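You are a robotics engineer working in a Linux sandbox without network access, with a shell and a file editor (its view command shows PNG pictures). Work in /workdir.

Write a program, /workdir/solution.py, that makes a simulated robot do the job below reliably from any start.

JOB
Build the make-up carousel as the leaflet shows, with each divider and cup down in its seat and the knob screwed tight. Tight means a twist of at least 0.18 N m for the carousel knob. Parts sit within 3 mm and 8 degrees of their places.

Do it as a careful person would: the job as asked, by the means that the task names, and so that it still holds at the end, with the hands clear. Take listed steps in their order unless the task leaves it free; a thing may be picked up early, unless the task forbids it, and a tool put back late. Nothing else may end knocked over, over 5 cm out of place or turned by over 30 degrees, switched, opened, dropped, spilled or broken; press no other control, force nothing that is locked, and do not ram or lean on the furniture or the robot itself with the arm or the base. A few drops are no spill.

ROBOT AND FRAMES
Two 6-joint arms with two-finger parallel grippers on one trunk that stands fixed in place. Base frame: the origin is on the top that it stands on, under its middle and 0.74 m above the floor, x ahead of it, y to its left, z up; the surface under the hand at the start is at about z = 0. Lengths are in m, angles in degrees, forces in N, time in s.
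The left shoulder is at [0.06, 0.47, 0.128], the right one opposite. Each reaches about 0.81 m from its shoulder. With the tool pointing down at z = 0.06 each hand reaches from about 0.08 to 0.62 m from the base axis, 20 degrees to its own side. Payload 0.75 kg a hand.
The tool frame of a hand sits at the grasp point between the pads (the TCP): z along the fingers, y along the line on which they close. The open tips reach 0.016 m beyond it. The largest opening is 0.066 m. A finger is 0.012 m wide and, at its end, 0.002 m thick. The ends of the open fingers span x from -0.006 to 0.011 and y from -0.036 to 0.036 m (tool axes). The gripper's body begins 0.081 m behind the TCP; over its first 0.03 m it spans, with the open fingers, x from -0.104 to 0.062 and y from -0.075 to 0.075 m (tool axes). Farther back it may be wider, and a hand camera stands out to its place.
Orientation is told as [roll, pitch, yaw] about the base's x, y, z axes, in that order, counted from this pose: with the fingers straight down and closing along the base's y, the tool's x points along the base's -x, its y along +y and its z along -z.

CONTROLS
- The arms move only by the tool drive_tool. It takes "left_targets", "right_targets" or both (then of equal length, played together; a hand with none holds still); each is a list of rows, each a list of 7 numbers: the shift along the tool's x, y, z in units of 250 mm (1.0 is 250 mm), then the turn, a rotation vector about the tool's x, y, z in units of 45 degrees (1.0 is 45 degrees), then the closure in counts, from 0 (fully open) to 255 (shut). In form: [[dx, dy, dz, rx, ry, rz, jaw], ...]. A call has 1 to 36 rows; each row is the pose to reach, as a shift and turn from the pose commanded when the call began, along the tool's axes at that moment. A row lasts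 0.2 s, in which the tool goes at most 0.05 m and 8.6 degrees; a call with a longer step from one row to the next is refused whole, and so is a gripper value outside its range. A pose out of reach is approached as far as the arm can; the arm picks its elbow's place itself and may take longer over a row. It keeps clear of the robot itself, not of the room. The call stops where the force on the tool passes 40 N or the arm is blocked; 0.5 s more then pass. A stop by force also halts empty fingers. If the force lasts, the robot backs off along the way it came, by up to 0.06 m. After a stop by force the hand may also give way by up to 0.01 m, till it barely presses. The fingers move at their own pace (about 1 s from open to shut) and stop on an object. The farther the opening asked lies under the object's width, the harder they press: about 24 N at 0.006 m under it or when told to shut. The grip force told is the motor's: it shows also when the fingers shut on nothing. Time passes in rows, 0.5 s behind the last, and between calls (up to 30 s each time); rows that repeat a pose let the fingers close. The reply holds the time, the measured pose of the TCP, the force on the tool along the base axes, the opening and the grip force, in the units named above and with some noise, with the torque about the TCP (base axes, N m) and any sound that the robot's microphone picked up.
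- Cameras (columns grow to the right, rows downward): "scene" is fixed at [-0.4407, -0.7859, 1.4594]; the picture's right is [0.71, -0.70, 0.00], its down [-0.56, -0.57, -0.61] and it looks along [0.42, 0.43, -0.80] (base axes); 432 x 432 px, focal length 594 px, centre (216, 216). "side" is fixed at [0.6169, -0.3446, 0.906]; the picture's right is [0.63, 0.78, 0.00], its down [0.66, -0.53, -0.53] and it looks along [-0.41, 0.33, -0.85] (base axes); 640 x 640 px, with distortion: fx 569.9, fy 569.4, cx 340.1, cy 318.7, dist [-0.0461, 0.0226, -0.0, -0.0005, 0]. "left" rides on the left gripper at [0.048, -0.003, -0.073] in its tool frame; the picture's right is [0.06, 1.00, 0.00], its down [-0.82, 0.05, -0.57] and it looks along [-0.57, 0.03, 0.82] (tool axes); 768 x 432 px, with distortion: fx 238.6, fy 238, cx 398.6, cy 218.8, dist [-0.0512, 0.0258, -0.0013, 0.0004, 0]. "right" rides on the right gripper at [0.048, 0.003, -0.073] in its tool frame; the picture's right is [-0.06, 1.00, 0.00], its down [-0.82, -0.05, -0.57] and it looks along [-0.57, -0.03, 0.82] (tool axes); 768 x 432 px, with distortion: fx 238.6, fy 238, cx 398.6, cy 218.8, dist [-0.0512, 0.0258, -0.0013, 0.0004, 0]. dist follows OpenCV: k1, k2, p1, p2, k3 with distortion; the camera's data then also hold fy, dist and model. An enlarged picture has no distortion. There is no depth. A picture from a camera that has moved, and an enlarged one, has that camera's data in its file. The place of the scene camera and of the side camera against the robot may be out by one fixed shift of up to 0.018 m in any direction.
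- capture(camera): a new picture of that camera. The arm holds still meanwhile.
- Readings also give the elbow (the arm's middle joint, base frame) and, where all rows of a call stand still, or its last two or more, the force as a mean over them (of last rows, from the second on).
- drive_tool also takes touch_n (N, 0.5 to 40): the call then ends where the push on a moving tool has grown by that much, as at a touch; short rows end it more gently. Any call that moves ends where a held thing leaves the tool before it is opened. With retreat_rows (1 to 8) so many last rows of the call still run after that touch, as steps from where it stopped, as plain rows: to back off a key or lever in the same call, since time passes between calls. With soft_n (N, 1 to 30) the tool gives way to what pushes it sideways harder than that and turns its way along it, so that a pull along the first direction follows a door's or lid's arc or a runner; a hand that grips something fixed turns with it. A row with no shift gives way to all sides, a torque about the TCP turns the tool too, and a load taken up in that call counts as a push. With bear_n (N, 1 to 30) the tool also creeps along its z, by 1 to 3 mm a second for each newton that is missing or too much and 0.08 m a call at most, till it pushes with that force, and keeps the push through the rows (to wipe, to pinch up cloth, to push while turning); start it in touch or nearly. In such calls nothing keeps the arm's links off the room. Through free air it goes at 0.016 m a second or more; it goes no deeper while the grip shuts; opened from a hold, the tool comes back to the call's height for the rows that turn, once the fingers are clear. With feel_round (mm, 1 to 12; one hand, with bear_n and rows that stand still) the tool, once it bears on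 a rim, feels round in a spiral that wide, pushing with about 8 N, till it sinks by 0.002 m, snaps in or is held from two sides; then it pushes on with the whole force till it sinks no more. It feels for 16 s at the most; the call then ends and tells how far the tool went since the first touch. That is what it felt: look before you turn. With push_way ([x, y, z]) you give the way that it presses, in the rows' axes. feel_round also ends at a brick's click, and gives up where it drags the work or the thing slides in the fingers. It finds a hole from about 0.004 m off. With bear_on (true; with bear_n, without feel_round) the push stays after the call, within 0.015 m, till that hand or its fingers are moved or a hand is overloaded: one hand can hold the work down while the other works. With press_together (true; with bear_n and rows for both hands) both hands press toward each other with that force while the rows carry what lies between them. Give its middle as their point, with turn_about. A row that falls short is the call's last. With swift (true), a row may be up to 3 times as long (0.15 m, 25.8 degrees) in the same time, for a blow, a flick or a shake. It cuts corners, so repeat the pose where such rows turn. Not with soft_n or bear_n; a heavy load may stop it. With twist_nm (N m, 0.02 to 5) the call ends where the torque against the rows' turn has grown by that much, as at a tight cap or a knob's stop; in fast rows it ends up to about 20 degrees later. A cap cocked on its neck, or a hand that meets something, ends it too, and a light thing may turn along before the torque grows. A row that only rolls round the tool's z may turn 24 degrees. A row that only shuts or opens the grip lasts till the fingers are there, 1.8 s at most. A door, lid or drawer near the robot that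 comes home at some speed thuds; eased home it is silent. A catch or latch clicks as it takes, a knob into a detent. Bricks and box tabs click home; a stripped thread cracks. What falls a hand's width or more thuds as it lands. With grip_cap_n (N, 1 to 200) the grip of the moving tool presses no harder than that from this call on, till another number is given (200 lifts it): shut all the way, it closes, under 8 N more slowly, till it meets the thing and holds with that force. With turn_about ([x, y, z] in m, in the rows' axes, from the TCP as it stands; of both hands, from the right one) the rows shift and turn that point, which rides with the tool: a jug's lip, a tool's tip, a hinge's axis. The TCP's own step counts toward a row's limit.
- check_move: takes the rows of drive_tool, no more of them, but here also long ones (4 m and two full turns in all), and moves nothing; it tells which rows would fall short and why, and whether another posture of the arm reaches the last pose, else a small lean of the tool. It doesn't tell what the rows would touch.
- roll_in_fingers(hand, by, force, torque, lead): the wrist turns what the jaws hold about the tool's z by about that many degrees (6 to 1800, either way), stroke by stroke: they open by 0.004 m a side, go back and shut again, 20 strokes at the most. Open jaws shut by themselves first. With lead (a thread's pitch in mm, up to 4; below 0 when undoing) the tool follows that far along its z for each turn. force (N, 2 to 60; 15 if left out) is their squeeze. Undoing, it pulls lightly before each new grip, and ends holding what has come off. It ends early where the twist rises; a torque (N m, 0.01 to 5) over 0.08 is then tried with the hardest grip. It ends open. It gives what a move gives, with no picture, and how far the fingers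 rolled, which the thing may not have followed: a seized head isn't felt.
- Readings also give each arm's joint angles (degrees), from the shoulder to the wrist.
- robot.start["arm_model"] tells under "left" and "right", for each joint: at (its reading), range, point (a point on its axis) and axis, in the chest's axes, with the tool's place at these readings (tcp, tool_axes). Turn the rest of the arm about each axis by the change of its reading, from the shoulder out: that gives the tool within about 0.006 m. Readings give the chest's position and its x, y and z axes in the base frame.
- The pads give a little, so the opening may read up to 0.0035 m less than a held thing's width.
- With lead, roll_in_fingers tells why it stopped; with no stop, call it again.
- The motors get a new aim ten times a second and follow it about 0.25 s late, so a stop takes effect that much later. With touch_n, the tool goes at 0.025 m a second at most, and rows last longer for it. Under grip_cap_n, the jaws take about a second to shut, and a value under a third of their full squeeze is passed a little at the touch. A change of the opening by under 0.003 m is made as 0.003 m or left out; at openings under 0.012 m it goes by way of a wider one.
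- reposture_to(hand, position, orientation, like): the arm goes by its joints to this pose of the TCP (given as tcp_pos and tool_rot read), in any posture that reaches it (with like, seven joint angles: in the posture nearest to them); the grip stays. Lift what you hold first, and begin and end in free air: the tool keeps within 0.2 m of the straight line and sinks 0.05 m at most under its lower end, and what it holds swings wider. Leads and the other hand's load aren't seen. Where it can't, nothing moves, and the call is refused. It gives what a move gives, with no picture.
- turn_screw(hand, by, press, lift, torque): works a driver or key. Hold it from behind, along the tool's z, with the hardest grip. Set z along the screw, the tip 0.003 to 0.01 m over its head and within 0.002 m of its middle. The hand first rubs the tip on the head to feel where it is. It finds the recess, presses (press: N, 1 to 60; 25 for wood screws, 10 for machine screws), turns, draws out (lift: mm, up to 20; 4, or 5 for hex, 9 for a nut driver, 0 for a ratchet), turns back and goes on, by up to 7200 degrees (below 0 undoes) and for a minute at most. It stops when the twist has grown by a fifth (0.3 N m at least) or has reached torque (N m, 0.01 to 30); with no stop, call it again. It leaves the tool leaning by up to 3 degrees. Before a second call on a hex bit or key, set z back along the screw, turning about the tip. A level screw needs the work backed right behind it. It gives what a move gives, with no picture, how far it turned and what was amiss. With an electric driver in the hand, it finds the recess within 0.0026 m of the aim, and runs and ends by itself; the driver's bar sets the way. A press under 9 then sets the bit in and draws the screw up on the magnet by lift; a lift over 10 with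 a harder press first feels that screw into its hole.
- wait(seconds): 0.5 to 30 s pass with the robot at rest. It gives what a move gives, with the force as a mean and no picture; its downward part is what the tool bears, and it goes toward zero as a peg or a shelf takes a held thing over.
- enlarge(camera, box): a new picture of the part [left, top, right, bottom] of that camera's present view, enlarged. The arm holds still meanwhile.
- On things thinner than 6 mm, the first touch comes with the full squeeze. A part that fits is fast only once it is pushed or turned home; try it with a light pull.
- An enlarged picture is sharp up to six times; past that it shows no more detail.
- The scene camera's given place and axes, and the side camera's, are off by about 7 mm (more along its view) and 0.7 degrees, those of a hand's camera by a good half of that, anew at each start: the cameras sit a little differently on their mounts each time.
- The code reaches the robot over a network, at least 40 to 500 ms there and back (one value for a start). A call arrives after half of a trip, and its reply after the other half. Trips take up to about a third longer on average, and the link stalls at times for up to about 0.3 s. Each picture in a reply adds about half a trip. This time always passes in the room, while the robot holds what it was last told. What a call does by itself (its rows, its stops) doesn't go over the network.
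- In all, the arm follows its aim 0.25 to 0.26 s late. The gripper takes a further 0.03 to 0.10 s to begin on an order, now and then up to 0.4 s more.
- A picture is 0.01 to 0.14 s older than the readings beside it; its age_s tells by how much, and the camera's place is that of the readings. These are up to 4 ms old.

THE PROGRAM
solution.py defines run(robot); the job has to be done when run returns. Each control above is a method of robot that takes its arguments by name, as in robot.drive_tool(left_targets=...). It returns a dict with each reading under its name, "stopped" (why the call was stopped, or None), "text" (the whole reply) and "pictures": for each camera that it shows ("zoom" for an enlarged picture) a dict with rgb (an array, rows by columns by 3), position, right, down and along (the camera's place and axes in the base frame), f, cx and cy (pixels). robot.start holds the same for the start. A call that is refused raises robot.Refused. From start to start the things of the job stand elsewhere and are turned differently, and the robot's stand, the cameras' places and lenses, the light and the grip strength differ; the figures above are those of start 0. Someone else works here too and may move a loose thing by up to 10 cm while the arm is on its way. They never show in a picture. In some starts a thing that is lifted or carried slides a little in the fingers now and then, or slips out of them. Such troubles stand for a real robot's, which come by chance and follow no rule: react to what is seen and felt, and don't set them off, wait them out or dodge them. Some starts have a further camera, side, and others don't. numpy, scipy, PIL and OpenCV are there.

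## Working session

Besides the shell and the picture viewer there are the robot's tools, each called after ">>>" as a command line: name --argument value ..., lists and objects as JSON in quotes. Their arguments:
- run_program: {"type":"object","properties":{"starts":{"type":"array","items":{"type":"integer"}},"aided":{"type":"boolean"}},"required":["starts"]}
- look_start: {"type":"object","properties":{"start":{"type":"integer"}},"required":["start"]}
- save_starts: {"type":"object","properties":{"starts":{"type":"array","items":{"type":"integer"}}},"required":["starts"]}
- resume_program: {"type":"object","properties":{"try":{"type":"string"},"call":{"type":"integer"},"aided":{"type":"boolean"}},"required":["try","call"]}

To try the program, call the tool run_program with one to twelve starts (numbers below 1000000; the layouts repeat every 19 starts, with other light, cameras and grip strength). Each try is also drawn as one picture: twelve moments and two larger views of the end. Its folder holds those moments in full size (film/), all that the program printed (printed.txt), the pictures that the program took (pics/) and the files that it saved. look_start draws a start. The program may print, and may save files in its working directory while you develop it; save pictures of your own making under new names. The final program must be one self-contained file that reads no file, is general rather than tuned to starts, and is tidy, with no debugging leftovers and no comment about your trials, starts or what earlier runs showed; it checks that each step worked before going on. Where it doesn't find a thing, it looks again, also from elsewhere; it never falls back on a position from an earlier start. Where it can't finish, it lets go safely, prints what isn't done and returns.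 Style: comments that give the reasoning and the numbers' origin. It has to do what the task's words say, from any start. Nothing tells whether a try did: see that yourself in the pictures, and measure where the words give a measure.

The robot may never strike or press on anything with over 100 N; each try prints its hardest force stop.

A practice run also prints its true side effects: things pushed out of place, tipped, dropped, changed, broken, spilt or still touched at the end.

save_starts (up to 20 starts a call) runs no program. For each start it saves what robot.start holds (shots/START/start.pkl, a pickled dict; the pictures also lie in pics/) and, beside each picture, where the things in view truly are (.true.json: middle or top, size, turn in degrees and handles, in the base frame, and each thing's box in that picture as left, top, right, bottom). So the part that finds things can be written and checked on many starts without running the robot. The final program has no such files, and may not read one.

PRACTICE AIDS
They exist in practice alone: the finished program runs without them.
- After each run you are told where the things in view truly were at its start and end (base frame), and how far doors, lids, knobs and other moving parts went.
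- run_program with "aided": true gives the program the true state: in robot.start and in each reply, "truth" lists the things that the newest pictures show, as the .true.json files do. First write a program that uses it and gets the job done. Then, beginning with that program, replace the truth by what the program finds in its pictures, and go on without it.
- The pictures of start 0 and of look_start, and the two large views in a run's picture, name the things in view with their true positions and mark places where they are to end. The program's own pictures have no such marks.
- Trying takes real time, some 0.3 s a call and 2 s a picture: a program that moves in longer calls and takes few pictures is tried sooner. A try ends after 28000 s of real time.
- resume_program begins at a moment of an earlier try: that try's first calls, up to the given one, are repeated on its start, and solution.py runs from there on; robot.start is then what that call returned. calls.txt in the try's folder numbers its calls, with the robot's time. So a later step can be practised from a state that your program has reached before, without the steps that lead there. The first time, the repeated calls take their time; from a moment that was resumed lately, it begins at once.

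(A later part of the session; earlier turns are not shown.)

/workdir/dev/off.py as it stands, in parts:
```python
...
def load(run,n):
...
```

>>> run_program --starts '[210,211,212,213,214,215,216,217,218,219,220,221]'

```text
start 210: the program ran to its end; ended at 2373 s after 1453 calls; force stops 0; side effects: none; picture: runs/053_start210/film.png
truly, at the start (base frame, m): carousel foot middle [0.255, 0.072, 0.026], turned -95.0 degrees; glide ring middle [0.262, 0.192, 0.011], turned -170.0 degrees; turntable tray middle [0.395, 0.351, 0.079], turned -81.0 degrees; carousel divider middle [0.228, 0.421, 0.035], turned 3.0 degrees; carousel divider middle [0.23, 0.371, 0.035], turned 3.0 degrees; carousel divider middle [0.232, 0.321, 0.035], turned 3.0 degrees; carousel divider middle [0.235, 0.272, 0.035], turned 3.0 degrees; carousel sleeve middle [0.321, -0.039, 0.023], turned -14.0 degrees; cup tray middle [0.408, -0.207, 0.016], turned -90.0 degrees; brush cup middle [0.252, -0.053, 0.029], turned 28.0 degrees; brush cup middle [0.23, -0.121, 0.029], turned -90.0 degrees; brush cup middle [0.276, -0.184, 0.029], turned 177.0 degrees; brush cup middle [0.2, -0.289, 0.029], turned -4.0 degrees; carousel sleeve middle [0.224, -0.178, 0.023], turned -111.0 degrees; ring dish middle [0.388, -0.002, 0.012], turned 102.0 degrees; carousel knob middle [0.427, -0.094, 0.022], turned 33.0 degrees
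truly, at the end (base frame, m): carousel foot middle [0.256, 0.074, 0.026], turned -95.0 degrees; glide ring middle [0.257, 0.074, 0.021], turned 166.0 degrees; turntable tray middle [0.257, 0.074, 0.098], turned -68.0 degrees; carousel divider middle [0.238, 0.121, 0.057], turned 112.0 degrees; carousel divider middle [0.212, 0.057, 0.057], turned 21.0 degrees; carousel divider middle [0.302, 0.092, 0.057], turned -159.0 degrees; carousel divider middle [0.274, 0.03, 0.057], turned 111.0 degrees; carousel sleeve middle [0.257, 0.074, 0.072], turned 111.0 degrees; cup tray middle [0.257, 0.074, 0.099], turned -69.0 degrees; brush cup middle [0.237, 0.029, 0.115], turned 64.0 degrees; brush cup middle [0.303, 0.054, 0.115], turned -54.0 degrees; brush cup middle [0.212, 0.094, 0.115], turned -175.0 degrees; brush cup middle [0.278, 0.12, 0.115], turned 32.0 degrees; carousel sleeve middle [0.257, 0.074, 0.126], turned -69.0 degrees; ring dish middle [0.257, 0.074, 0.151], turned 23.0 degrees; carousel knob middle [0.257, 0.074, 0.174], turned 10.0 degrees

start 211: the program ran to its end; ended at 2437 s after 1476 calls; force stops 0; side effects: none; picture: runs/053_start211/film.png
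truly, at the start (base frame, m): carousel foot middle [0.252, 0.037, 0.026], turned -83.0 degrees; glide ring middle [0.192, 0.165, 0.011], turned -90.0 degrees; turntable tray middle [0.347, 0.265, 0.079], turned -90.0 degrees; carousel divider middle [0.192, 0.375, 0.035], turned 0.0 degrees; carousel divider middle [0.192, 0.325, 0.035], turned 0.0 degrees; carousel divider middle [0.192, 0.275, 0.035], turned 0.0 degrees; carousel divider middle [0.192, 0.225, 0.035], turned 0.0 degrees; carousel sleeve middle [0.194, -0.071, 0.023], turned 76.0 degrees; cup tray middle [0.358, -0.257, 0.016], turned -90.0 degrees; brush cup middle [0.206, -0.117, 0.029], turned -173.0 degrees; brush cup middle [0.218, -0.177, 0.029], turned 12.0 degrees; brush cup middle [0.18, -0.239, 0.029], turned -90.0 degrees; brush cup middle [0.085, -0.304, 0.023], turned -105.0 degrees; carousel sleeve middle [0.236, -0.264, 0.023], turned -77.0 degrees; ring dish middle [0.408, -0.023, 0.008], turned -5.0 degrees; carousel knob middle [0.406, -0.148, 0.022], turned -32.0 degrees
truly, at the end (base frame, m): carousel foot middle [0.252, 0.042, 0.026], turned -84.0 degrees; glide ring middle [0.253, 0.042, 0.021], turned 136.0 degrees; turntable tray middle [0.252, 0.042, 0.098], turned -71.0 degrees; carousel divider middle [0.237, 0.088, 0.057], turned 109.0 degrees; carousel divider middle [0.299, 0.058, 0.057], turned 19.0 degrees; carousel divider middle [0.207, 0.027, 0.057], turned 19.0 degrees; carousel divider middle [0.268, -0.003, 0.057], turned 108.0 degrees; carousel sleeve middle [0.253, 0.042, 0.126], turned 108.0 degrees; cup tray middle [0.253, 0.042, 0.099], turned -72.0 degrees; brush cup middle [0.275, 0.086, 0.115], turned -155.0 degrees; brush cup middle [0.23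, -0.002, 0.115], turned 50.0 degrees; brush cup middle [0.297, 0.019, 0.115], turned -59.0 degrees; brush cup middle [0.208, 0.065, 0.115], turned 121.0 degrees; carousel sleeve middle [0.252, 0.043, 0.072], turned 108.0 degrees; ring dish middle [0.253, 0.042, 0.151], turned 19.0 degrees; carousel knob middle [0.252, 0.042, 0.174], turned -145.0 degrees

start 212: the program ran to its end; ended at 2371 s after 1410 calls; force stops 0; side effects: none; picture: runs/053_start212/film.png
truly, at the start (base frame, m): carousel foot middle [0.257, 0.038, 0.026], turned -93.0 degrees; glide ring middle [0.218, 0.16, 0.011], turned -63.0 degrees; turntable tray middle [0.358, 0.288, 0.079], turned 3.0 degrees; carousel divider middle [0.192, 0.375, 0.035], turned 0.0 degrees; carousel divider middle [0.192, 0.325, 0.035], turned 0.0 degrees; carousel divider middle [0.192, 0.275, 0.035], turned 0.0 degrees; carousel divider middle [0.192, 0.225, 0.035], turned 0.0 degrees; carousel sleeve middle [0.228, -0.314, 0.023], turned 120.0 degrees; cup tray middle [0.349, -0.249, 0.016], turned -88.0 degrees; brush cup middle [0.136, -0.1, 0.029], turned 0.0 degrees; brush cup middle [0.185, -0.169, 0.029], turned 40.0 degrees; brush cup middle [0.245, -0.243, 0.029], turned -1.0 degrees; brush cup middle [0.151, -0.356, 0.026], turned -60.0 degrees; carousel sleeve middle [0.24, -0.171, 0.023], turned -88.0 degrees; ring dish middle [0.347, -0.099, 0.014], turned 30.0 degrees; carousel knob middle [0.374, 0.036, 0.016], turned -128.0 degrees
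truly, at the end (base frame, m): carousel foot middle [0.258, 0.039, 0.026], turned -93.0 degrees; glide ring middle [0.258, 0.039, 0.021], turned -59.0 degrees; turntable tray middle [0.258, 0.039, 0.098], turned 3.0 degrees; carousel divider middle [0.255, 0.088, 0.057], turned 94.0 degrees; carousel divider middle [0.308, 0.042, 0.057], turned 3.0 degrees; carousel divider middle [0.261, -0.01, 0.057], turned 94.0 degrees; carousel divider middle [0.209, 0.036, 0.057], turned 3.0 degrees; carousel sleeve middle [0.258, 0.039, 0.126], turned -177.0 degrees; cup tray middle [0.258, 0.039, 0.099], turned -87.0 degrees; brush cup middle [0.292, 0.076, 0.115], turned -15.0 degrees; brush cup middle [0.295, 0.006, 0.115], turned 78.0 degrees; brush cup middle [0.225, 0.002, 0.115], turned 18.0 degrees; brush cup middle [0.221, 0.073, 0.115], turned 167.0 degrees; carousel sleeve middle [0.258, 0.039, 0.072], turned 3.0 degrees; ring dish middle [0.258, 0.039, 0.151], turned 2.0 degrees; carousel knob middle [0.258, 0.039, 0.174], turned 146.0 degrees

start 213: the program ran to its end; ended at 2302 s after 1432 calls; force stops 0; side effects: none; picture: runs/053_start213/film.png
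truly, at the start (base frame, m): carousel foot middle [0.343, 0.031, 0.026], turned 177.0 degrees; glide ring middle [0.217, 0.123, 0.01], turned -87.0 degrees; turntable tray middle [0.358, 0.246, 0.079], turned 178.0 degrees; carousel divider middle [0.19, 0.371, 0.035], turned 0.0 degrees; carousel divider middle [0.19, 0.321, 0.035], turned 0.0 degrees; carousel divider middle [0.191, 0.271, 0.035], turned 0.0 degrees; carousel divider middle [0.191, 0.221, 0.035], turned 0.0 degrees; carousel sleeve middle [0.253, -0.103, 0.023], turned -89.0 degrees; cup tray middle [0.362, -0.253, 0.016], turned -89.0 degrees; brush cup middle [0.181, -0.102, 0.029], turned -89.0 degrees; brush cup middle [0.182, -0.17, 0.029], turned -89.0 degrees; brush cup middle [0.216, -0.25, 0.029], turned 152.0 degrees; brush cup middle [0.199, -0.321, 0.029], turned 78.0 degrees; carousel sleeve middle [0.23, -0.198, 0.023], turned -121.0 degrees; ring dish middle [0.406, -0.097, 0.014], turned 12.0 degrees; carousel knob middle [0.328, -0.111, 0.022], turned 91.0 degrees
truly, at the end (base frame, m): carousel foot middle [0.343, 0.031, 0.026], turned 177.0 degrees; glide ring middle [0.344, 0.031, 0.021], turned -90.0 degrees; turntable tray middle [0.343, 0.031, 0.098], turned -179.0 degrees; carousel divider middle [0.343, 0.08, 0.057], turned -89.0 degrees; carousel divider middle [0.343, -0.019, 0.057], turned 91.0 degrees; carousel divider middle [0.295, 0.03, 0.057], turned 1.0 degrees; carousel divider middle [0.392, 0.031, 0.057], turned -179.0 degrees; carousel sleeve middle [0.343, 0.03, 0.072], turned 0.0 degrees; cup tray middle [0.343, 0.03, 0.099], turned -89.0 degrees; brush cup middle [0.307, 0.065, 0.115], turned -75.0 degrees; brush cup middle [0.309, -0.005, 0.115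], turned -90.0 degrees; brush cup middle [0.378, -0.005, 0.115], turned -162.0 degrees; brush cup middle [0.378, 0.066, 0.115], turned 167.0 degrees; carousel sleeve middle [0.343, 0.031, 0.126], turned -90.0 degrees; ring dish middle [0.343, 0.031, 0.151], turned 90.0 degrees; carousel knob middle [0.343, 0.031, 0.174], turned 40.0 degrees

start 214: the program ran to its end; ended at 2683 s after 1473 calls; force stops 0; side effects: none; picture: runs/053_start214/film.png
truly, at the start (base frame, m): carousel foot middle [0.322, 0.08, 0.026], turned -90.0 degrees; glide ring middle [0.217, 0.195, 0.011], turned 85.0 degrees; turntable tray middle [0.392, 0.309, 0.079], turned -92.0 degrees; carousel divider middle [0.242, 0.425, 0.035], turned -2.0 degrees; carousel divider middle [0.24, 0.375, 0.035], turned -2.0 degrees; carousel divider middle [0.238, 0.326, 0.035], turned -2.0 degrees; carousel divider middle [0.236, 0.276, 0.035], turned -2.0 degrees; carousel sleeve middle [0.29, 0.001, 0.017], turned 80.0 degrees; cup tray middle [0.408, -0.207, 0.016], turned -90.0 degrees; brush cup middle [0.319, -0.08, 0.029], turned -19.0 degrees; brush cup middle [0.235, -0.133, 0.029], turned -79.0 degrees; brush cup middle [0.23, -0.189, 0.029], turned -90.0 degrees; brush cup middle [0.082, -0.29, 0.023], turned -127.0 degrees; carousel sleeve middle [0.289, -0.157, 0.023], turned -76.0 degrees; ring dish middle [0.423, -0.051, 0.014], turned -48.0 degrees; carousel knob middle [0.454, 0.082, 0.016], turned 98.0 degrees
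truly, at the end (base frame, m): carousel foot middle [0.323, 0.081, 0.026], turned -90.0 degrees; glide ring middle [0.323, 0.08, 0.021], turned 107.0 degrees; turntable tray middle [0.323, 0.081, 0.098], turned -82.0 degrees; carousel divider middle [0.273, 0.074, 0.057], turned 8.0 degrees; carousel divider middle [0.33, 0.034, 0.057], turned 98.0 degrees; carousel divider middle [0.373, 0.088, 0.057], turned -172.0 degrees; carousel divider middle [0.316, 0.131, 0.057], turned 98.0 degrees; carousel sleeve middle [0.323, 0.082, 0.072], turned -82.0 degrees; cup tray middle [0.323, 0.081, 0.099], turned -83.0 degrees; brush cup middle [0.293, 0.042, 0.115], turned -15.0 degrees; brush cup middle [0.363, 0.051, 0.115], turned -60.0 degrees; brush cup middle [0.284, 0.112, 0.115], turned -98.0 degrees; brush cup middle [0.354, 0.121, 0.115], turned 101.0 degrees; carousel sleeve middle [0.323, 0.082, 0.126], turned -83.0 degrees; ring dish middle [0.323, 0.082, 0.151], turned -83.0 degrees; carousel knob middle [0.323, 0.081, 0.174], turned 145.0 degrees

start 215: the program ran to its end; ended at 2615 s after 1576 calls; force stops 0; side effects: none; picture: runs/053_start215/film.png
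truly, at the start (base frame, m): carousel foot middle [0.315, -0.016, 0.026], turned -92.0 degrees; glide ring middle [0.282, 0.094, 0.011], turned 179.0 degrees; turntable tray middle [0.397, 0.215, 0.079], turned -90.0 degrees; carousel divider middle [0.242, 0.325, 0.035], turned 0.0 degrees; carousel divider middle [0.242, 0.275, 0.035], turned 0.0 degrees; carousel divider middle [0.242, 0.225, 0.035], turned 0.0 degrees; carousel divider middle [0.242, 0.175, 0.035], turned 0.0 degrees; carousel sleeve middle [0.333, -0.185, 0.023], turned 89.0 degrees; cup tray middle [0.408, -0.307, 0.016], turned -90.0 degrees; brush cup middle [0.205, -0.137, 0.029], turned 35.0 degrees; brush cup middle [0.23, -0.221, 0.029], turned -90.0 degrees; brush cup middle [0.281, -0.281, 0.029], turned -17.0 degrees; brush cup middle [0.153, -0.281, 0.023], turned -21.0 degrees; carousel sleeve middle [0.224, -0.316, 0.023], turned 84.0 degrees; ring dish middle [0.44, -0.024, 0.008], turned -48.0 degrees; carousel knob middle [0.44, -0.094, 0.014], turned 38.0 degrees
truly, at the end (base frame, m): carousel foot middle [0.314, -0.018, 0.026], turned -92.0 degrees; glide ring middle [0.313, -0.018, 0.021], turned 161.0 degrees; turntable tray middle [0.313, -0.018, 0.098], turned -91.0 degrees; carousel divider middle [0.263, -0.017, 0.057], turned -1.0 degrees; carousel divider middle [0.312, -0.068, 0.057], turned 89.0 degrees; carousel divider middle [0.363, -0.019, 0.057], turned 178.0 degrees; carousel divider middle [0.315, 0.033, 0.057], turned -92.0 degrees; carousel sleeve middle [0.313, -0.018, 0.072], turned 178.0 degrees; cup tray middle [0.313, -0.018, 0.099], turned -2.0 degrees; brush cup middle [0.348, -0.055, 0.115], turned 47.0 degrees; brush cup middle [0.277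, -0.052, 0.115], turned -91.0 degrees; brush cup middle [0.35, 0.015, 0.115], turned -3.0 degrees; brush cup middle [0.279, 0.018, 0.115], turned 25.0 degrees; carousel sleeve middle [0.313, -0.018, 0.126], turned 88.0 degrees; ring dish middle [0.313, -0.018, 0.151], turned -92.0 degrees; carousel knob middle [0.313, -0.018, 0.174], turned -1.0 degrees

start 216: the program ran to its end; ended at 2549 s after 1482 calls; force stops 0; side effects: none; picture: runs/053_start216/film.png
truly, at the start (base frame, m): carousel foot middle [0.324, -0.019, 0.026], turned -87.0 degrees; glide ring middle [0.242, 0.115, 0.011], turned -90.0 degrees; turntable tray middle [0.385, 0.161, 0.079], turned 93.0 degrees; carousel divider middle [0.242, 0.325, 0.035], turned 0.0 degrees; carousel divider middle [0.242, 0.275, 0.035], turned 0.0 degrees; carousel divider middle [0.242, 0.225, 0.035], turned 0.0 degrees; carousel divider middle [0.242, 0.175, 0.035], turned 0.0 degrees; carousel sleeve middle [0.274, -0.122, 0.023], turned 147.0 degrees; cup tray middle [0.408, -0.307, 0.016], turned -90.0 degrees; brush cup middle [0.208, -0.145, 0.029], turned -80.0 degrees; brush cup middle [0.297, -0.309, 0.029], turned -14.0 degrees; brush cup middle [0.23, -0.289, 0.029], turned -90.0 degrees; brush cup middle [0.144, -0.307, 0.023], turned -71.0 degrees; carousel sleeve middle [0.302, -0.225, 0.023], turned -90.0 degrees; ring dish middle [0.452, -0.165, 0.014], turned -90.0 degrees; carousel knob middle [0.477, -0.011, 0.016], turned 156.0 degrees
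truly, at the end (base frame, m): carousel foot middle [0.323, -0.023, 0.026], turned -87.0 degrees; glide ring middle [0.323, -0.022, 0.021], turned -89.0 degrees; turntable tray middle [0.322, -0.023, 0.098], turned -96.0 degrees; carousel divider middle [0.328, 0.028, 0.057], turned -97.0 degrees; carousel divider middle [0.317, -0.072, 0.057], turned 84.0 degrees; carousel divider middle [0.372, -0.028, 0.057], turned 174.0 degrees; carousel divider middle [0.272, -0.017, 0.057], turned -6.0 degrees; carousel sleeve middle [0.322, -0.023, 0.072], turned -97.0 degrees; cup tray middle [0.323, -0.023, 0.099], turned -96.0 degrees; brush cup middle [0.354, -0.062, 0.115], turned -56.0 degrees; brush cup middle [0.284, -0.054, 0.115], turned 11.0 degrees; brush cup middle [0.362, 0.008, 0.115], turned -80.0 degrees; brush cup middle [0.291, 0.016, 0.115], turned -113.0 degrees; carousel sleeve middle [0.323, -0.023, 0.126], turned -7.0 degrees; ring dish middle [0.322, -0.022, 0.151], turned -7.0 degrees; carousel knob middle [0.322, -0.023, 0.174], turned 119.0 degrees

start 217: the program ran to its end; ended at 2617 s after 1371 calls; force stops 0; side effects: none; picture: runs/053_start217/film.png
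truly, at the start (base frame, m): carousel foot middle [0.258, 0.036, 0.026], turned 103.0 degrees; glide ring middle [0.192, 0.165, 0.011], turned -90.0 degrees; turntable tray middle [0.331, 0.314, 0.079], turned 85.0 degrees; carousel divider middle [0.192, 0.375, 0.035], turned 0.0 degrees; carousel divider middle [0.192, 0.325, 0.035], turned 0.0 degrees; carousel divider middle [0.192, 0.275, 0.035], turned 0.0 degrees; carousel divider middle [0.192, 0.225, 0.035], turned 0.0 degrees; carousel sleeve middle [0.129, -0.168, 0.02], turned 130.0 degrees; cup tray middle [0.358, -0.257, 0.016], turned -90.0 degrees; brush cup middle [0.152, -0.098, 0.029], turned 110.0 degrees; brush cup middle [0.18, -0.171, 0.029], turned -90.0 degrees; brush cup middle [0.18, -0.239, 0.029], turned -90.0 degrees; brush cup middle [0.123, -0.334, 0.026], turned -105.0 degrees; carousel sleeve middle [0.227, -0.264, 0.023], turned -142.0 degrees; ring dish middle [0.397, -0.054, 0.012], turned -7.0 degrees; carousel knob middle [0.387, -0.125, 0.022], turned -168.0 degrees
truly, at the end (base frame, m): carousel foot middle [0.259, 0.037, 0.026], turned 103.0 degrees; glide ring middle [0.259, 0.037, 0.021], turned -76.0 degrees; turntable tray middle [0.259, 0.037, 0.098], turned 90.0 degrees; carousel divider middle [0.258, 0.087, 0.057], turned 90.0 degrees; carousel divider middle [0.308, 0.038, 0.057], turned 1.0 degrees; carousel divider middle [0.209, 0.037, 0.057], turned 0.0 degrees; carousel divider middle [0.259, -0.012, 0.057], turned 90.0 degrees; carousel sleeve middle [0.259, 0.037, 0.126], turned 90.0 degrees; cup tray middle [0.259, 0.037, 0.099], turned -90.0 degrees; brush cup middle [0.294, 0.002, 0.115], turned 134.0 degrees; brush cup middle [0.294, 0.073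, 0.115], turned -105.0 degrees; brush cup middle [0.224, 0.002, 0.115], turned -77.0 degrees; brush cup middle [0.224, 0.072, 0.115], turned 152.0 degrees; carousel sleeve middle [0.259, 0.037, 0.072], turned -90.0 degrees; ring dish middle [0.259, 0.037, 0.151], turned -1.0 degrees; carousel knob middle [0.259, 0.037, 0.174], turned 145.0 degrees

start 218: the program ran to its end; ended at 2069 s after 1207 calls; force stops 0; side effects: none; picture: runs/053_start218/film.png
truly, at the start (base frame, m): carousel foot middle [0.322, 0.03, 0.026], turned -90.0 degrees; glide ring middle [0.256, 0.142, 0.011], turned -98.0 degrees; turntable tray middle [0.377, 0.267, 0.079], turned -87.0 degrees; carousel divider middle [0.217, 0.369, 0.035], turned 3.0 degrees; carousel divider middle [0.22, 0.319, 0.035], turned 3.0 degrees; carousel divider middle [0.222, 0.269, 0.035], turned 3.0 degrees; carousel divider middle [0.225, 0.219, 0.035], turned 3.0 degrees; carousel sleeve middle [0.156, -0.187, 0.011], turned 85.0 degrees; cup tray middle [0.408, -0.257, 0.016], turned -90.0 degrees; brush cup middle [0.195, -0.074, 0.029], turned -46.0 degrees; brush cup middle [0.236, -0.176, 0.029], turned -128.0 degrees; brush cup middle [0.302, -0.253, 0.029], turned -95.0 degrees; brush cup middle [0.182, -0.347, 0.026], turned 49.0 degrees; carousel sleeve middle [0.326, -0.157, 0.023], turned -6.0 degrees; ring dish middle [0.445, 0.01, 0.008], turned 76.0 degrees; carousel knob middle [0.483, -0.087, 0.022], turned -2.0 degrees
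truly, at the end (base frame, m): carousel foot middle [0.322, 0.03, 0.026], turned -90.0 degrees; glide ring middle [0.322, 0.03, 0.021], turned -124.0 degrees; turntable tray middle [0.322, 0.03, 0.098], turned -92.0 degrees; carousel divider middle [0.273, 0.032, 0.057], turned -2.0 degrees; carousel divider middle [0.373, 0.028, 0.057], turned 178.0 degrees; carousel divider middle [0.324, 0.08, 0.057], turned -93.0 degrees; carousel divider middle [0.32, -0.019, 0.057], turned 88.0 degrees; carousel sleeve middle [0.323, 0.03, 0.072], turned -2.0 degrees; cup tray middle [0.323, 0.03, 0.099], turned -92.0 degrees; brush cup middle [0.289, 0.067, 0.115], turned -39.0 degrees; brush cup middle [0.286, -0.004, 0.115], turned -117.0 degrees; brush cup middle [0.357, -0.007, 0.115], turned -50.0 degrees; brush cup middle [0.238, -0.414, 0.016], turned -91.0 degrees; carousel sleeve middle [0.323, 0.03, 0.126], turned -2.0 degrees; ring dish middle [0.13, 0.138, 0.008], turned 90.0 degrees; carousel knob middle [0.483, -0.087, 0.022], turned -2.0 degrees
Stopped because the right arm: out of reach. Still to do: seat a cup, seat a dish, seat a knob, tighten the knob, see that the dividers are upright.

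start 219: the program ran to its end; ended at 2601 s after 1506 calls; force stops 0; side effects: none; picture: runs/053_start219/film.png
truly, at the start (base frame, m): carousel foot middle [0.323, -0.013, 0.026], turned -90.0 degrees; glide ring middle [0.35, 0.3, 0.011], turned -29.0 degrees; turntable tray middle [0.397, 0.168, 0.079], turned 97.0 degrees; carousel divider middle [0.222, 0.322, 0.035], turned 2.0 degrees; carousel divider middle [0.224, 0.272, 0.035], turned 2.0 degrees; carousel divider middle [0.226, 0.222, 0.035], turned 2.0 degrees; carousel divider middle [0.228, 0.173, 0.035], turned 2.0 degrees; carousel sleeve middle [0.201, -0.198, 0.023], turned -162.0 degrees; cup tray middle [0.408, -0.307, 0.016], turned -90.0 degrees; brush cup middle [0.248, -0.147, 0.029], turned -94.0 degrees; brush cup middle [0.291, -0.31, 0.029], turned 10.0 degrees; brush cup middle [0.23, -0.289, 0.029], turned -90.0 degrees; brush cup middle [0.154, -0.333, 0.023], turned -16.0 degrees; carousel sleeve middle [0.305, -0.248, 0.023], turned 56.0 degrees; ring dish middle [0.396, -0.141, 0.014], turned 6.0 degrees; carousel knob middle [0.454, 0.002, 0.016], turned 162.0 degrees
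truly, at the end (base frame, m): carousel foot middle [0.321, -0.016, 0.026], turned -90.0 degrees; glide ring middle [0.321, -0.015, 0.021], turned -116.0 degrees; turntable tray middle [0.321, -0.016, 0.098], turned 176.0 degrees; carousel divider middle [0.272, -0.013, 0.057], turned -4.0 degrees; carousel divider middle [0.324, 0.033, 0.057], turned -94.0 degrees; carousel divider middle [0.371, -0.019, 0.057], turned 176.0 degrees; carousel divider middle [0.318, -0.066, 0.057], turned 86.0 degrees; carousel sleeve middle [0.321, -0.016, 0.072], turned -94.0 degrees; cup tray middle [0.321, -0.015, 0.099], turned -94.0 degrees; brush cup middle [0.353, -0.053, 0.115], turned -69.0 degrees; brush cup middle [0.358, 0.018, 0.115], turned 36.0 degrees; brush cup middle [0.284, -0.048, 0.115], turned -79.0 degrees; brush cup middle [0.288, 0.023, 0.115], turned 102.0 degrees; carousel sleeve middle [0.321, -0.015, 0.126], turned 86.0 degrees; ring dish middle [0.321, -0.015, 0.151], turned -4.0 degrees; carousel knob middle [0.321, -0.016, 0.174], turned 110.0 degrees

start 220: the program ran to its end; ended at 2228 s after 1408 calls; force stops 0; side effects: none; picture: runs/053_start220/film.png
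truly, at the start (base frame, m): carousel foot middle [0.226, 0.046, 0.026], turned 89.0 degrees; glide ring middle [0.16, 0.171, 0.011], turned -61.0 degrees; turntable tray middle [0.361, 0.243, 0.079], turned -90.0 degrees; carousel divider middle [0.191, 0.377, 0.035], turned 1.0 degrees; carousel divider middle [0.192, 0.327, 0.035], turned 1.0 degrees; carousel divider middle [0.193, 0.277, 0.035], turned 1.0 degrees; carousel divider middle [0.194, 0.227, 0.035], turned 1.0 degrees; carousel sleeve middle [0.293, -0.067, 0.023], turned -102.0 degrees; cup tray middle [0.353, -0.247, 0.016], turned -87.0 degrees; brush cup middle [0.145, -0.093, 0.029], turned -142.0 degrees; brush cup middle [0.171, -0.169, 0.029], turned -87.0 degrees; brush cup middle [0.174, -0.236, 0.029], turned -87.0 degrees; brush cup middle [0.123, -0.34, 0.026], turned 24.0 degrees; carousel sleeve middle [0.242, -0.213, 0.023], turned 97.0 degrees; ring dish middle [0.4, 0.049, 0.008], turned 6.0 degrees; carousel knob middle [0.365, -0.07, 0.022], turned 50.0 degrees
truly, at the end (base frame, m): carousel foot middle [0.227, 0.048, 0.026], turned 89.0 degrees; glide ring middle [0.227, 0.048, 0.021], turned -7.0 degrees; turntable tray middle [0.227, 0.048, 0.098], turned -67.0 degrees; carousel divider middle [0.207, 0.093, 0.057], turned 113.0 degrees; carousel divider middle [0.271, 0.067, 0.057], turned 24.0 degrees; carousel divider middle [0.182, 0.029, 0.057], turned 24.0 degrees; carousel divider middle [0.246, 0.004, 0.057], turned 113.0 degrees; carousel sleeve middle [0.227, 0.048, 0.072], turned 23.0 degrees; cup tray middle [0.227, 0.048, 0.099], turned -67.0 degrees; brush cup middle [0.208, 0.002, 0.115], turned -107.0 degrees; brush cup middle [0.273, 0.029, 0.115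], turned -53.0 degrees; brush cup middle [0.245, 0.094, 0.115], turned -65.0 degrees; brush cup middle [0.181, 0.067, 0.115], turned -54.0 degrees; carousel sleeve middle [0.227, 0.048, 0.126], turned 113.0 degrees; ring dish middle [0.227, 0.048, 0.151], turned 24.0 degrees; carousel knob middle [0.227, 0.048, 0.174], turned -48.0 degrees

start 221: the program ran to its end; ended at 2336 s after 1447 calls; force stops 0; side effects: none; picture: runs/053_start221/film.png
truly, at the start (base frame, m): carousel foot middle [0.335, 0.076, 0.026], turned -74.0 degrees; glide ring middle [0.199, 0.18, 0.01], turned 95.0 degrees; turntable tray middle [0.397, 0.319, 0.079], turned -88.0 degrees; carousel divider middle [0.239, 0.425, 0.035], turned 2.0 degrees; carousel divider middle [0.24, 0.375, 0.035], turned 2.0 degrees; carousel divider middle [0.242, 0.325, 0.035], turned 2.0 degrees; carousel divider middle [0.243, 0.275, 0.035], turned 2.0 degrees; carousel sleeve middle [0.317, -0.087, 0.023], turned -111.0 degrees; cup tray middle [0.408, -0.207, 0.016], turned -90.0 degrees; brush cup middle [0.2, -0.007, 0.026], turned -178.0 degrees; brush cup middle [0.23, -0.132, 0.029], turned -179.0 degrees; brush cup middle [0.252, -0.186, 0.029], turned 28.0 degrees; brush cup middle [0.1, -0.295, 0.023], turned 44.0 degrees; carousel sleeve middle [0.302, -0.125, 0.023], turned -90.0 degrees; ring dish middle [0.458, -0.077, 0.014], turned -126.0 degrees; carousel knob middle [0.459, 0.046, 0.016], turned -56.0 degrees
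truly, at the end (base frame, m): carousel foot middle [0.335, 0.075, 0.026], turned -74.0 degrees; glide ring middle [0.336, 0.075, 0.021], turned 157.0 degrees; turntable tray middle [0.335, 0.076, 0.098], turned -94.0 degrees; carousel divider middle [0.339, 0.125, 0.057], turned 86.0 degrees; carousel divider middle [0.331, 0.025, 0.057], turned 86.0 degrees; carousel divider middle [0.285, 0.08, 0.057], turned -4.0 degrees; carousel divider middle [0.385, 0.072, 0.057], turned 176.0 degrees; carousel sleeve middle [0.335, 0.076, 0.072], turned -3.0 degrees; cup tray middle [0.335, 0.075, 0.099], turned -95.0 degrees; brush cup middle [0.367, 0.037, 0.115], turned -176.0 degrees; brush cup middle [0.303, 0.114, 0.115], turned -168.0 degrees; brush cup middle [0.297, 0.043, 0.115], turned 23.0 degrees; brush cup middle [0.373, 0.107, 0.115], turned -110.0 degrees; carousel sleeve middle [0.335, 0.075, 0.126], turned -95.0 degrees; ring dish middle [0.335, 0.075, 0.151], turned -5.0 degrees; carousel knob middle [0.335, 0.076, 0.174], turned -64.0 degrees
```

```bash
cd /workdir; ls runs/053_start218; tail -150 runs/053_start218/calls.txt | cut -c1-150 | awk '{printf "%s %s %s | ", $1, $2, substr($4,1,3); for(i=5;i<=NF;i++) printf "%s ", $i; if (NR%6==0) print ""}'; ls runs/053_start218/pics | grep png | tail -50 | tr '\n' ' '
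```

```text
calls.txt
film
film.png
pics
printed.txt
solution.py
1058 1629.5 enl | 1059 1632.1 dri | 1060 1640.2 dri | 1061 1646.7 dri | 1062 1646.8 enl | 1063 1648.1 dri | 
1064 1649.7 dri | 1065 1657.7 dri | 1066 1663.2 dri | 1067 1668.8 dri | 1068 1668.9 enl | 1069 1675.5 dri | 
1070 1678.9 dri | 1071 1679.0 enl | 1072 1685.5 dri | 1073 1685.5 enl | 1074 1687.9 dri | 1075 1695.8 dri | 
1076 1698.8 dri | 1077 1698.9 enl | 1078 1700.0 dri | 1079 1700.7 dri | 1080 1701.5 dri | 1081 1701.6 enl | 
1082 1702.7 dri | 1083 1703.5 dri | 1084 1704.4 dri | 1085 1706.2 dri | 1086 1714.2 dri | 1087 1720.1 dri | 
1088 1725.7 dri | 1089 1725.8 enl | 1090 1732.8 dri | 1091 1733.8 dri | 1092 1741.9 dri | 1093 1748.5 dri | 
1094 1748.6 enl | 1095 1749.7 dri | 1096 1750.4 dri | 1097 1751.2 dri | 1098 1751.3 enl | 1099 1752.4 dri | 
1100 1753.1 dri | 1101 1754.1 dri | 1102 1755.7 dri | 1103 1763.7 dri | 1104 1769.6 dri | 1105 1775.2 dri | 
1106 1775.3 enl | 1107 1782.1 dri | 1108 1783.1 dri | 1109 1791.1 dri | 1110 1797.7 dri | 1111 1797.7 enl | 
1112 1798.8 dri | 1113 1799.7 dri | 1114 1800.5 dri | 1115 1800.5 enl | 1116 1801.6 dri | 1117 1802.4 dri | 
1118 1803.4 dri | 1119 1805.2 dri | 1120 1813.1 dri | 1121 1819.3 dri | 1122 1824.9 dri | 1123 1825.0 enl | 
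1124 1832.0 dri | 1125 1833.0 dri | 1126 1841.0 dri | 1127 1847.8 dri | 1128 1847.9 enl | 1129 1849.0 dri | 
1130 1849.8 dri | 1131 1850.7 dri | 1132 1850.7 enl | 1133 1851.8 dri | 1134 1852.6 dri | 1135 1853.6 dri | 
1136 1855.4 dri | 1137 1863.3 dri | 1138 1869.3 dri | 1139 1874.9 dri | 1140 1875.0 enl | 1141 1882.1 dri | 
1142 1883.0 dri | 1143 1891.1 dri | 1144 1897.7 dri | 1145 1897.7 enl | 1146 1898.8 dri | 1147 1899.6 dri | 
1148 1900.4 dri | 1149 1900.4 enl | 1150 1901.5 dri | 1151 1902.3 dri | 1152 1903.3 dri | 1153 1905.1 dri | 
1154 1913.1 dri | 1155 1919.0 dri | 1156 1924.6 dri | 1157 1924.7 enl | 1158 1931.6 dri | 1159 1932.6 dri | 
1160 1940.6 dri | 1161 1947.2 dri | 1162 1947.2 enl | 1163 1948.3 dri | 1164 1949.1 dri | 1165 1949.9 dri | 
1166 1950.0 enl | 1167 1951.0 dri | 1168 1951.8 dri | 1169 1952.8 dri | 1170 1954.6 dri | 1171 1962.6 dri | 
1172 1968.8 dri | 1173 1974.4 dri | 1174 1974.4 enl | 1175 1981.5 dri | 1176 1982.4 dri | 1177 1990.5 dri | 
1178 1997.0 dri | 1179 1997.1 enl | 1180 1998.2 dri | 1181 1999.0 dri | 1182 1999.8 dri | 1183 1999.8 enl | 
1184 2001.2 dri | 1185 2001.9 dri | 1186 2002.9 dri | 1187 2004.5 dri | 1188 2012.6 dri | 1189 2018.8 dri | 
1190 2024.3 dri | 1191 2024.4 enl | 1192 2031.4 dri | 1193 2032.4 dri | 1194 2040.4 dri | 1195 2047.0 dri | 
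1196 2047.1 enl | 1197 2048.0 dri | 1198 2048.9 dri | 1199 2049.6 dri | 1200 2049.7 enl | 1201 2050.8 dri | 
1202 2051.6 dri | 1203 2052.4 dri | 1204 2053.4 dri | 1205 2055.1 dri | 1206 2063.1 dri | 1207 2069.3 dri | 
793_zoom.png 794_zoom.png 810_zoom.png 811_zoom.png 814_zoom.png 815_zoom.png 820_zoom.png 826_zoom.png 830_zoom.png 832_zoom.png 835_zoom.png 839_zoom.png 848_zoom.png 852_zoom.png 855_zoom.png 856_zoom.png 862_zoom.png 863_zoom.png 869_zoom.png 870_zoom.png 881_zoom.png 882_zoom.png 884_zoom.png 885_zoom.png 888_zoom.png 889_zoom.png 895_zoom.png 896_zoom.png 904_zoom.png 905_zoom.png 918_zoom.png 919_zoom.png 922_zoom.png 923_zoom.png 928_zoom.png 932_zoom.png 941_zoom.png 945_zoom.png 949_zoom.png 950_zoom.png 955_zoom.png 956_zoom.png 970_zoom.png 971_zoom.png 980_zoom.png 981_zoom.png 984_zoom.png 985_zoom.png 989_zoom.png 993_zoom.png 
```

View /workdir/runs/053_start218/film.png

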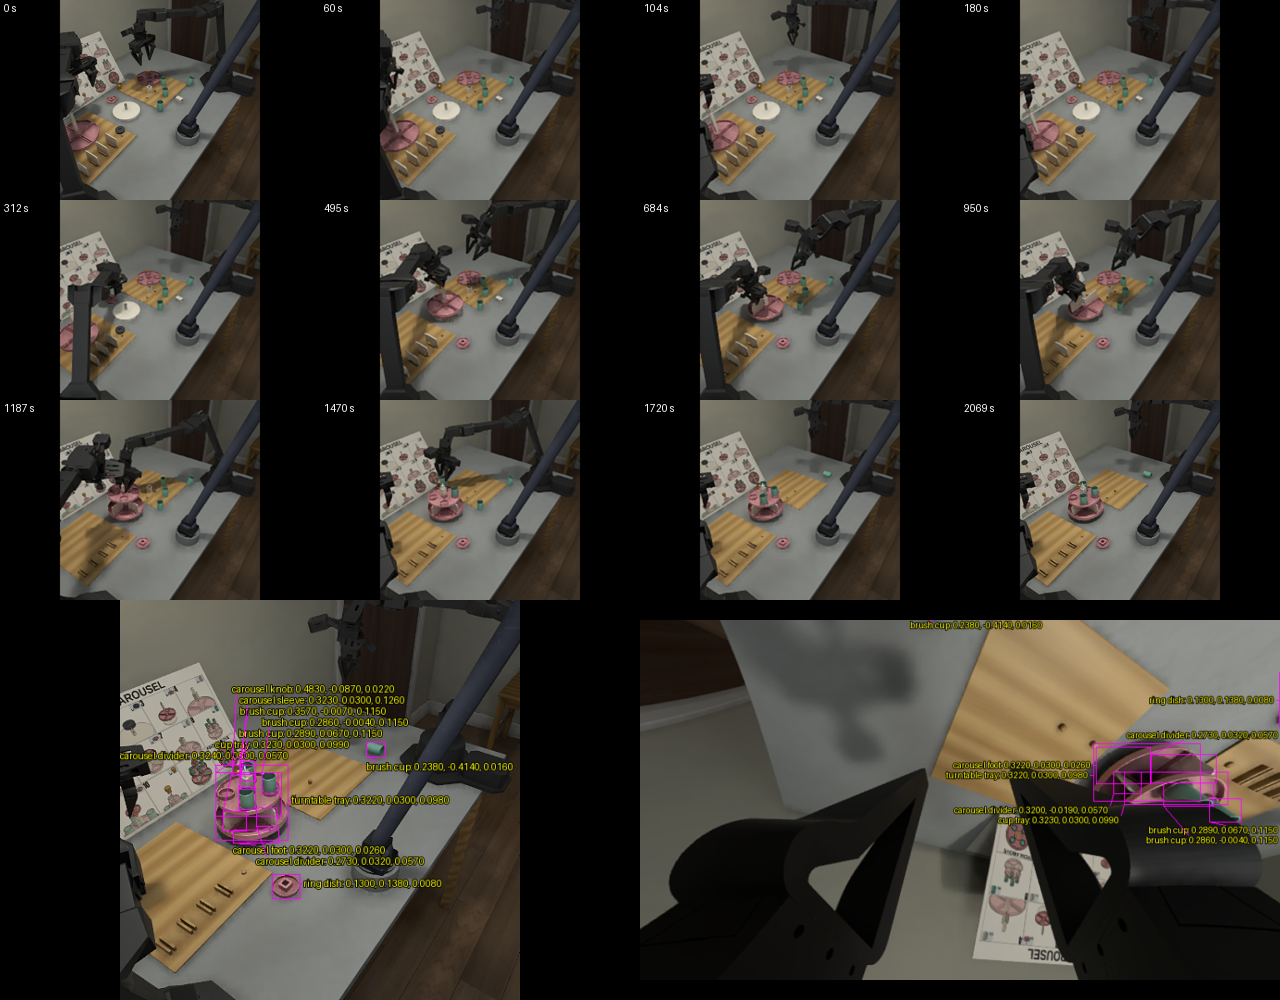

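```bash
cd /workdir; ls runs/053_start218/pics | grep png | sort -n | tail -42 | head -24 | tr '\n' ' '; sed -n 1030,1060p runs/053_start218/calls.txt | awk '{printf "%s %s %s | ", $1, $2, substr($4,1,3)}'; python3 - <<'E'
import cv2, json, numpy as np, glob, os
d='/workdir/runs/053_start218/pics/'
ns=sorted(int(os.path.basename(f).split('_')[0]) for f in glob.glob(d+'*_zoom.png'))
ns=[n for n in ns if 1044<=n<=1116][:16]
ims=[]
for n in ns:
    im=cv2.resize(cv2.imread(d+f'{n}_zoom.png'),(384,216)); j=json.load(open(d+f'{n}_zoom.json'))
    print(n,np.round(1000*np.array(j['position'])),np.round(j['along'],2),np.round(j['right'],2))
    cv2.putText(im,str(n),(3,20),0,.7,(255,255,255),2); ims.append(im)
while len(ims)%4: ims.append(0*ims[0])
cv2.imwrite('/workdir/pics/o.png',np.vstack([np.hstack(ims[i:i+4]) for i in range(0,len(ims),4)]))
E
```

```text
1067_zoom.png 1072_zoom.png 1073_zoom.png 1078_zoom.png 1079_zoom.png 1088_zoom.png 1089_zoom.png 1098_zoom.png 1099_zoom.png 1102_zoom.png 1103_zoom.png 1107_zoom.png 1112_zoom.png 1115_zoom.png 1117_zoom.png 1122_zoom.png 1128_zoom.png 1131_zoom.png 1133_zoom.png 1137_zoom.png 1141_zoom.png 1150_zoom.png 1155_zoom.png 1159_zoom.png 1030 1573.2 enl | 1031 1575.9 dri | 1032 1576.6 dri | 1033 1577.4 dri | 1034 1578.2 dri | 1035 1579.0 dri | 1036 1579.8 dri | 1037 1580.5 dri | 1038 1581.3 dri | 1039 1581.4 enl | 1040 1583.4 enl | 1041 1586.7 dri | 1042 1588.5 dri | 1043 1588.6 enl | 1044 1590.3 enl | 1045 1597.3 dri | 1046 1598.7 dri | 1047 1603.7 dri | 1048 1603.7 enl | 1049 1605.0 dri | 1050 1606.8 dri | 1051 1610.4 dri | 1052 1616.0 dri | 1053 1616.1 enl | 1054 1622.5 dri | 1055 1626.3 dri | 1056 1626.4 enl | 1057 1629.4 dri | 1058 1629.5 enl | 1059 1632.1 dri | 1060 1640.2 dri | 1047 [165.  10. 141.] [ 0.31 -0.75 -0.59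] [0.93 0.37 0.03]
1051 [168.   4. 124.] [ 0.31 -0.75 -0.58] [0.93 0.37 0.01]
1060 [170.  -3. 102.] [ 0.31 -0.75 -0.58] [0.93 0.36 0.02]
1067 [168.  -2. 141.] [ 0.31 -0.75 -0.59] [0.93 0.37 0.02]
1072 [252. 133. 224.] [ 0.4  -0.71 -0.58] [0.87 0.49 0.  ]
1073 [ 216. -170.  310.] [ 0.48  0.8  -0.35] [-0.85  0.52  0.02]
1078 [254. 133. 205.] [ 0.4  -0.71 -0.58] [0.87 0.49 0.01]
1079 [ 216. -169.  311.] [ 0.48  0.8  -0.35] [-0.85  0.52  0.02]
1088 [255. 132. 195.] [ 0.4  -0.69 -0.61] [0.87 0.49 0.01]
1089 [ 216. -168.  311.] [ 0.48  0.8  -0.35] [-0.85  0.52  0.02]
1098 [255. 134. 185.] [ 0.4  -0.71 -0.58] [0.87 0.48 0.01]
1099 [ 216. -168.  311.] [ 0.48  0.8  -0.35] [-0.85  0.52  0.02]
1102 [247. 148. 228.] [ 0.4  -0.71 -0.58] [0.87 0.49 0.  ]
1103 [ 216. -168.  311.] [ 0.48  0.8  -0.35] [-0.85  0.52  0.02]
1107 [ 166. -356.  175.] [ 0.36  0.18 -0.92] [-0.65  0.75 -0.11]
1112 [247. 159. 391.] [ 0.42 -0.64 -0.65] [0.84 0.54 0.01]
```

View /workdir/pics/o.png

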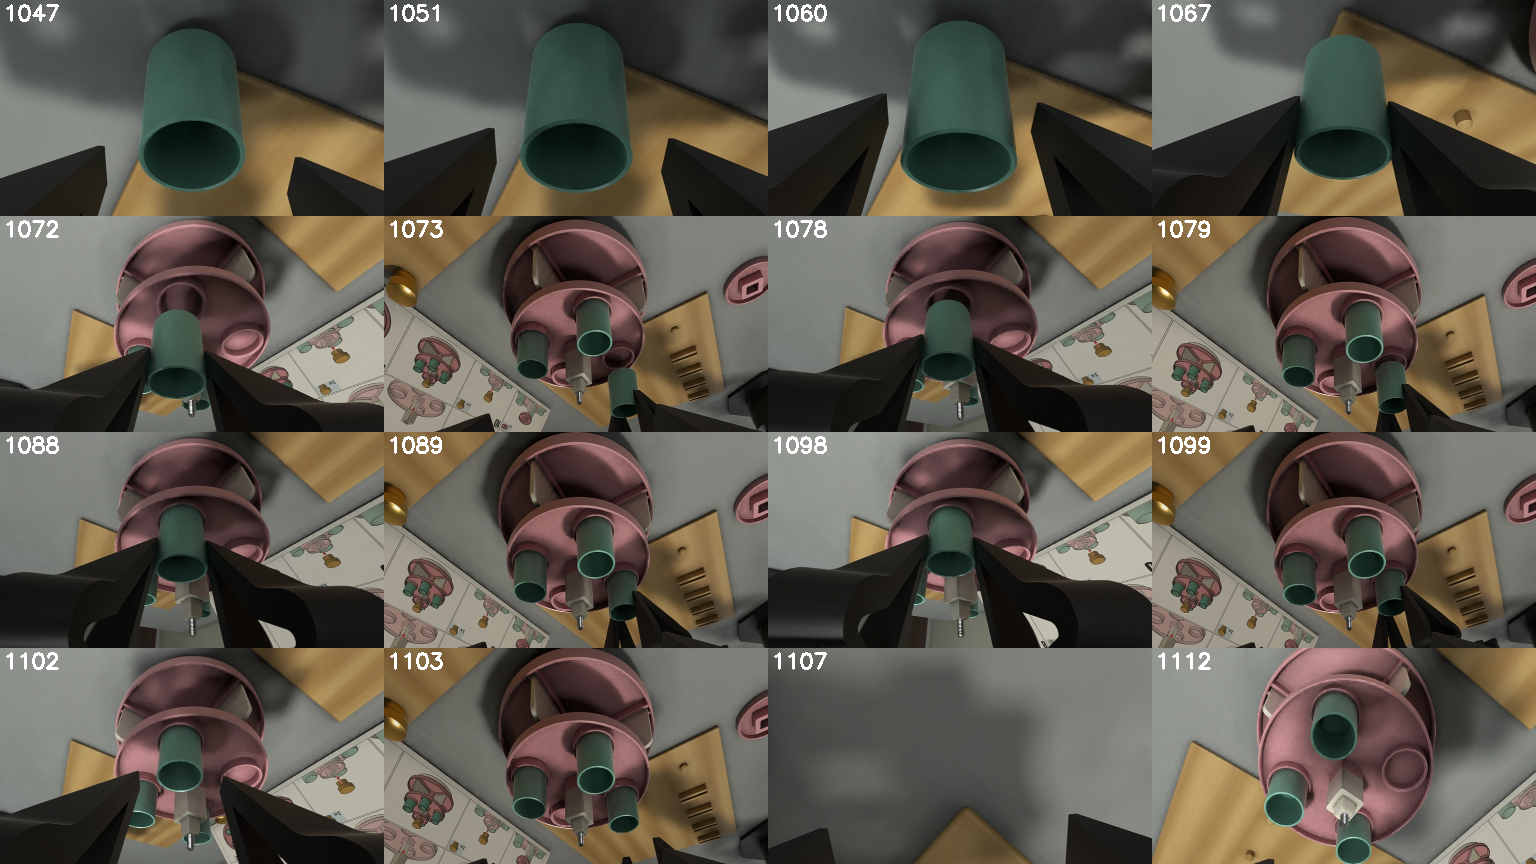

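```bash
cd /workdir; ls runs/053_start218/film; python3 - <<'E'
import cv2, json, numpy as np, glob, os
d='/workdir/runs/053_start218/pics/'
ns=sorted(int(os.path.basename(f).split('_')[0]) for f in glob.glob(d+'*_zoom.png'))
ns=[n for n in ns if 1113<=n][:8]
ims=[]
for n in ns:
    im=cv2.resize(cv2.imread(d+f'{n}_zoom.png'),(384,216)); j=json.load(open(d+f'{n}_zoom.json'))
    print(n,np.round(1000*np.array(j['position'])),np.round(j['along'],2),np.round(j['right'],2))
    cv2.putText(im,str(n),(3,20),0,.7,(255,255,255),2); ims.append(im)
fs=sorted(glob.glob('/workdir/runs/053_start218/film/*'))
for f in fs[-6:-2]:
    im=cv2.imread(f); h,w=im.shape[:2]; im=cv2.resize(im[int(.22*h):int(.55*h),int(.35*w):int(.94*w)],(384,216)); cv2.putText(im,os.path.basename(f),(3,20),0,.6,(255,255,255),2); ims.append(im)
cv2.imwrite('/workdir/pics/o.png',np.vstack([np.hstack(ims[i:i+4]) for i in range(0,len(ims),4)]))
allp=sorted(int(os.path.basename(f).split('_')[0]) for f in glob.glob(d+'*_zoom.png'))
for n in allp:
    if n>1140:
        j=json.load(open(d+f'{n}_zoom.json'))
        if j['position'][2]<.11: print(n,np.round(1000*np.array(j['position'])),np.round(j['along'],2),np.round(j['right'],2))
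E
```

```text
00_0s.png
01_60s.png
02_104s.png
03_180s.png
04_312s.png
05_495s.png
06_684s.png
07_950s.png
08_1187s.png
09_1470s.png
10_1720s.png
11_2069s.png
1115 [ 125. -413.  288.] [ 0.51  0.39 -0.77] [-0.64  0.76 -0.04]
1117 [ 142. -396.  284.] [ 0.5   0.37 -0.78] [-0.63  0.77 -0.04]
1122 [ 234. -357.  152.] [-0.21 -0.36 -0.91] [-0.09 -0.92  0.38]
1128 [247. 157. 389.] [ 0.42 -0.62 -0.66] [0.84 0.55 0.01]
1131 [ 156. -441.  288.] [ 0.63  0.11 -0.77] [-0.22  0.97 -0.04]
1133 [ 230. -440.  246.] [ 0.23  0.4  -0.89] [-0.89  0.45 -0.03]
1137 [ 234. -359.  151.] [-0.21 -0.35 -0.91] [-0.1  -0.92  0.37]
1141 [ 238. -370.  127.] [-0.21 -0.35 -0.91] [-0.09 -0.92  0.38]
```

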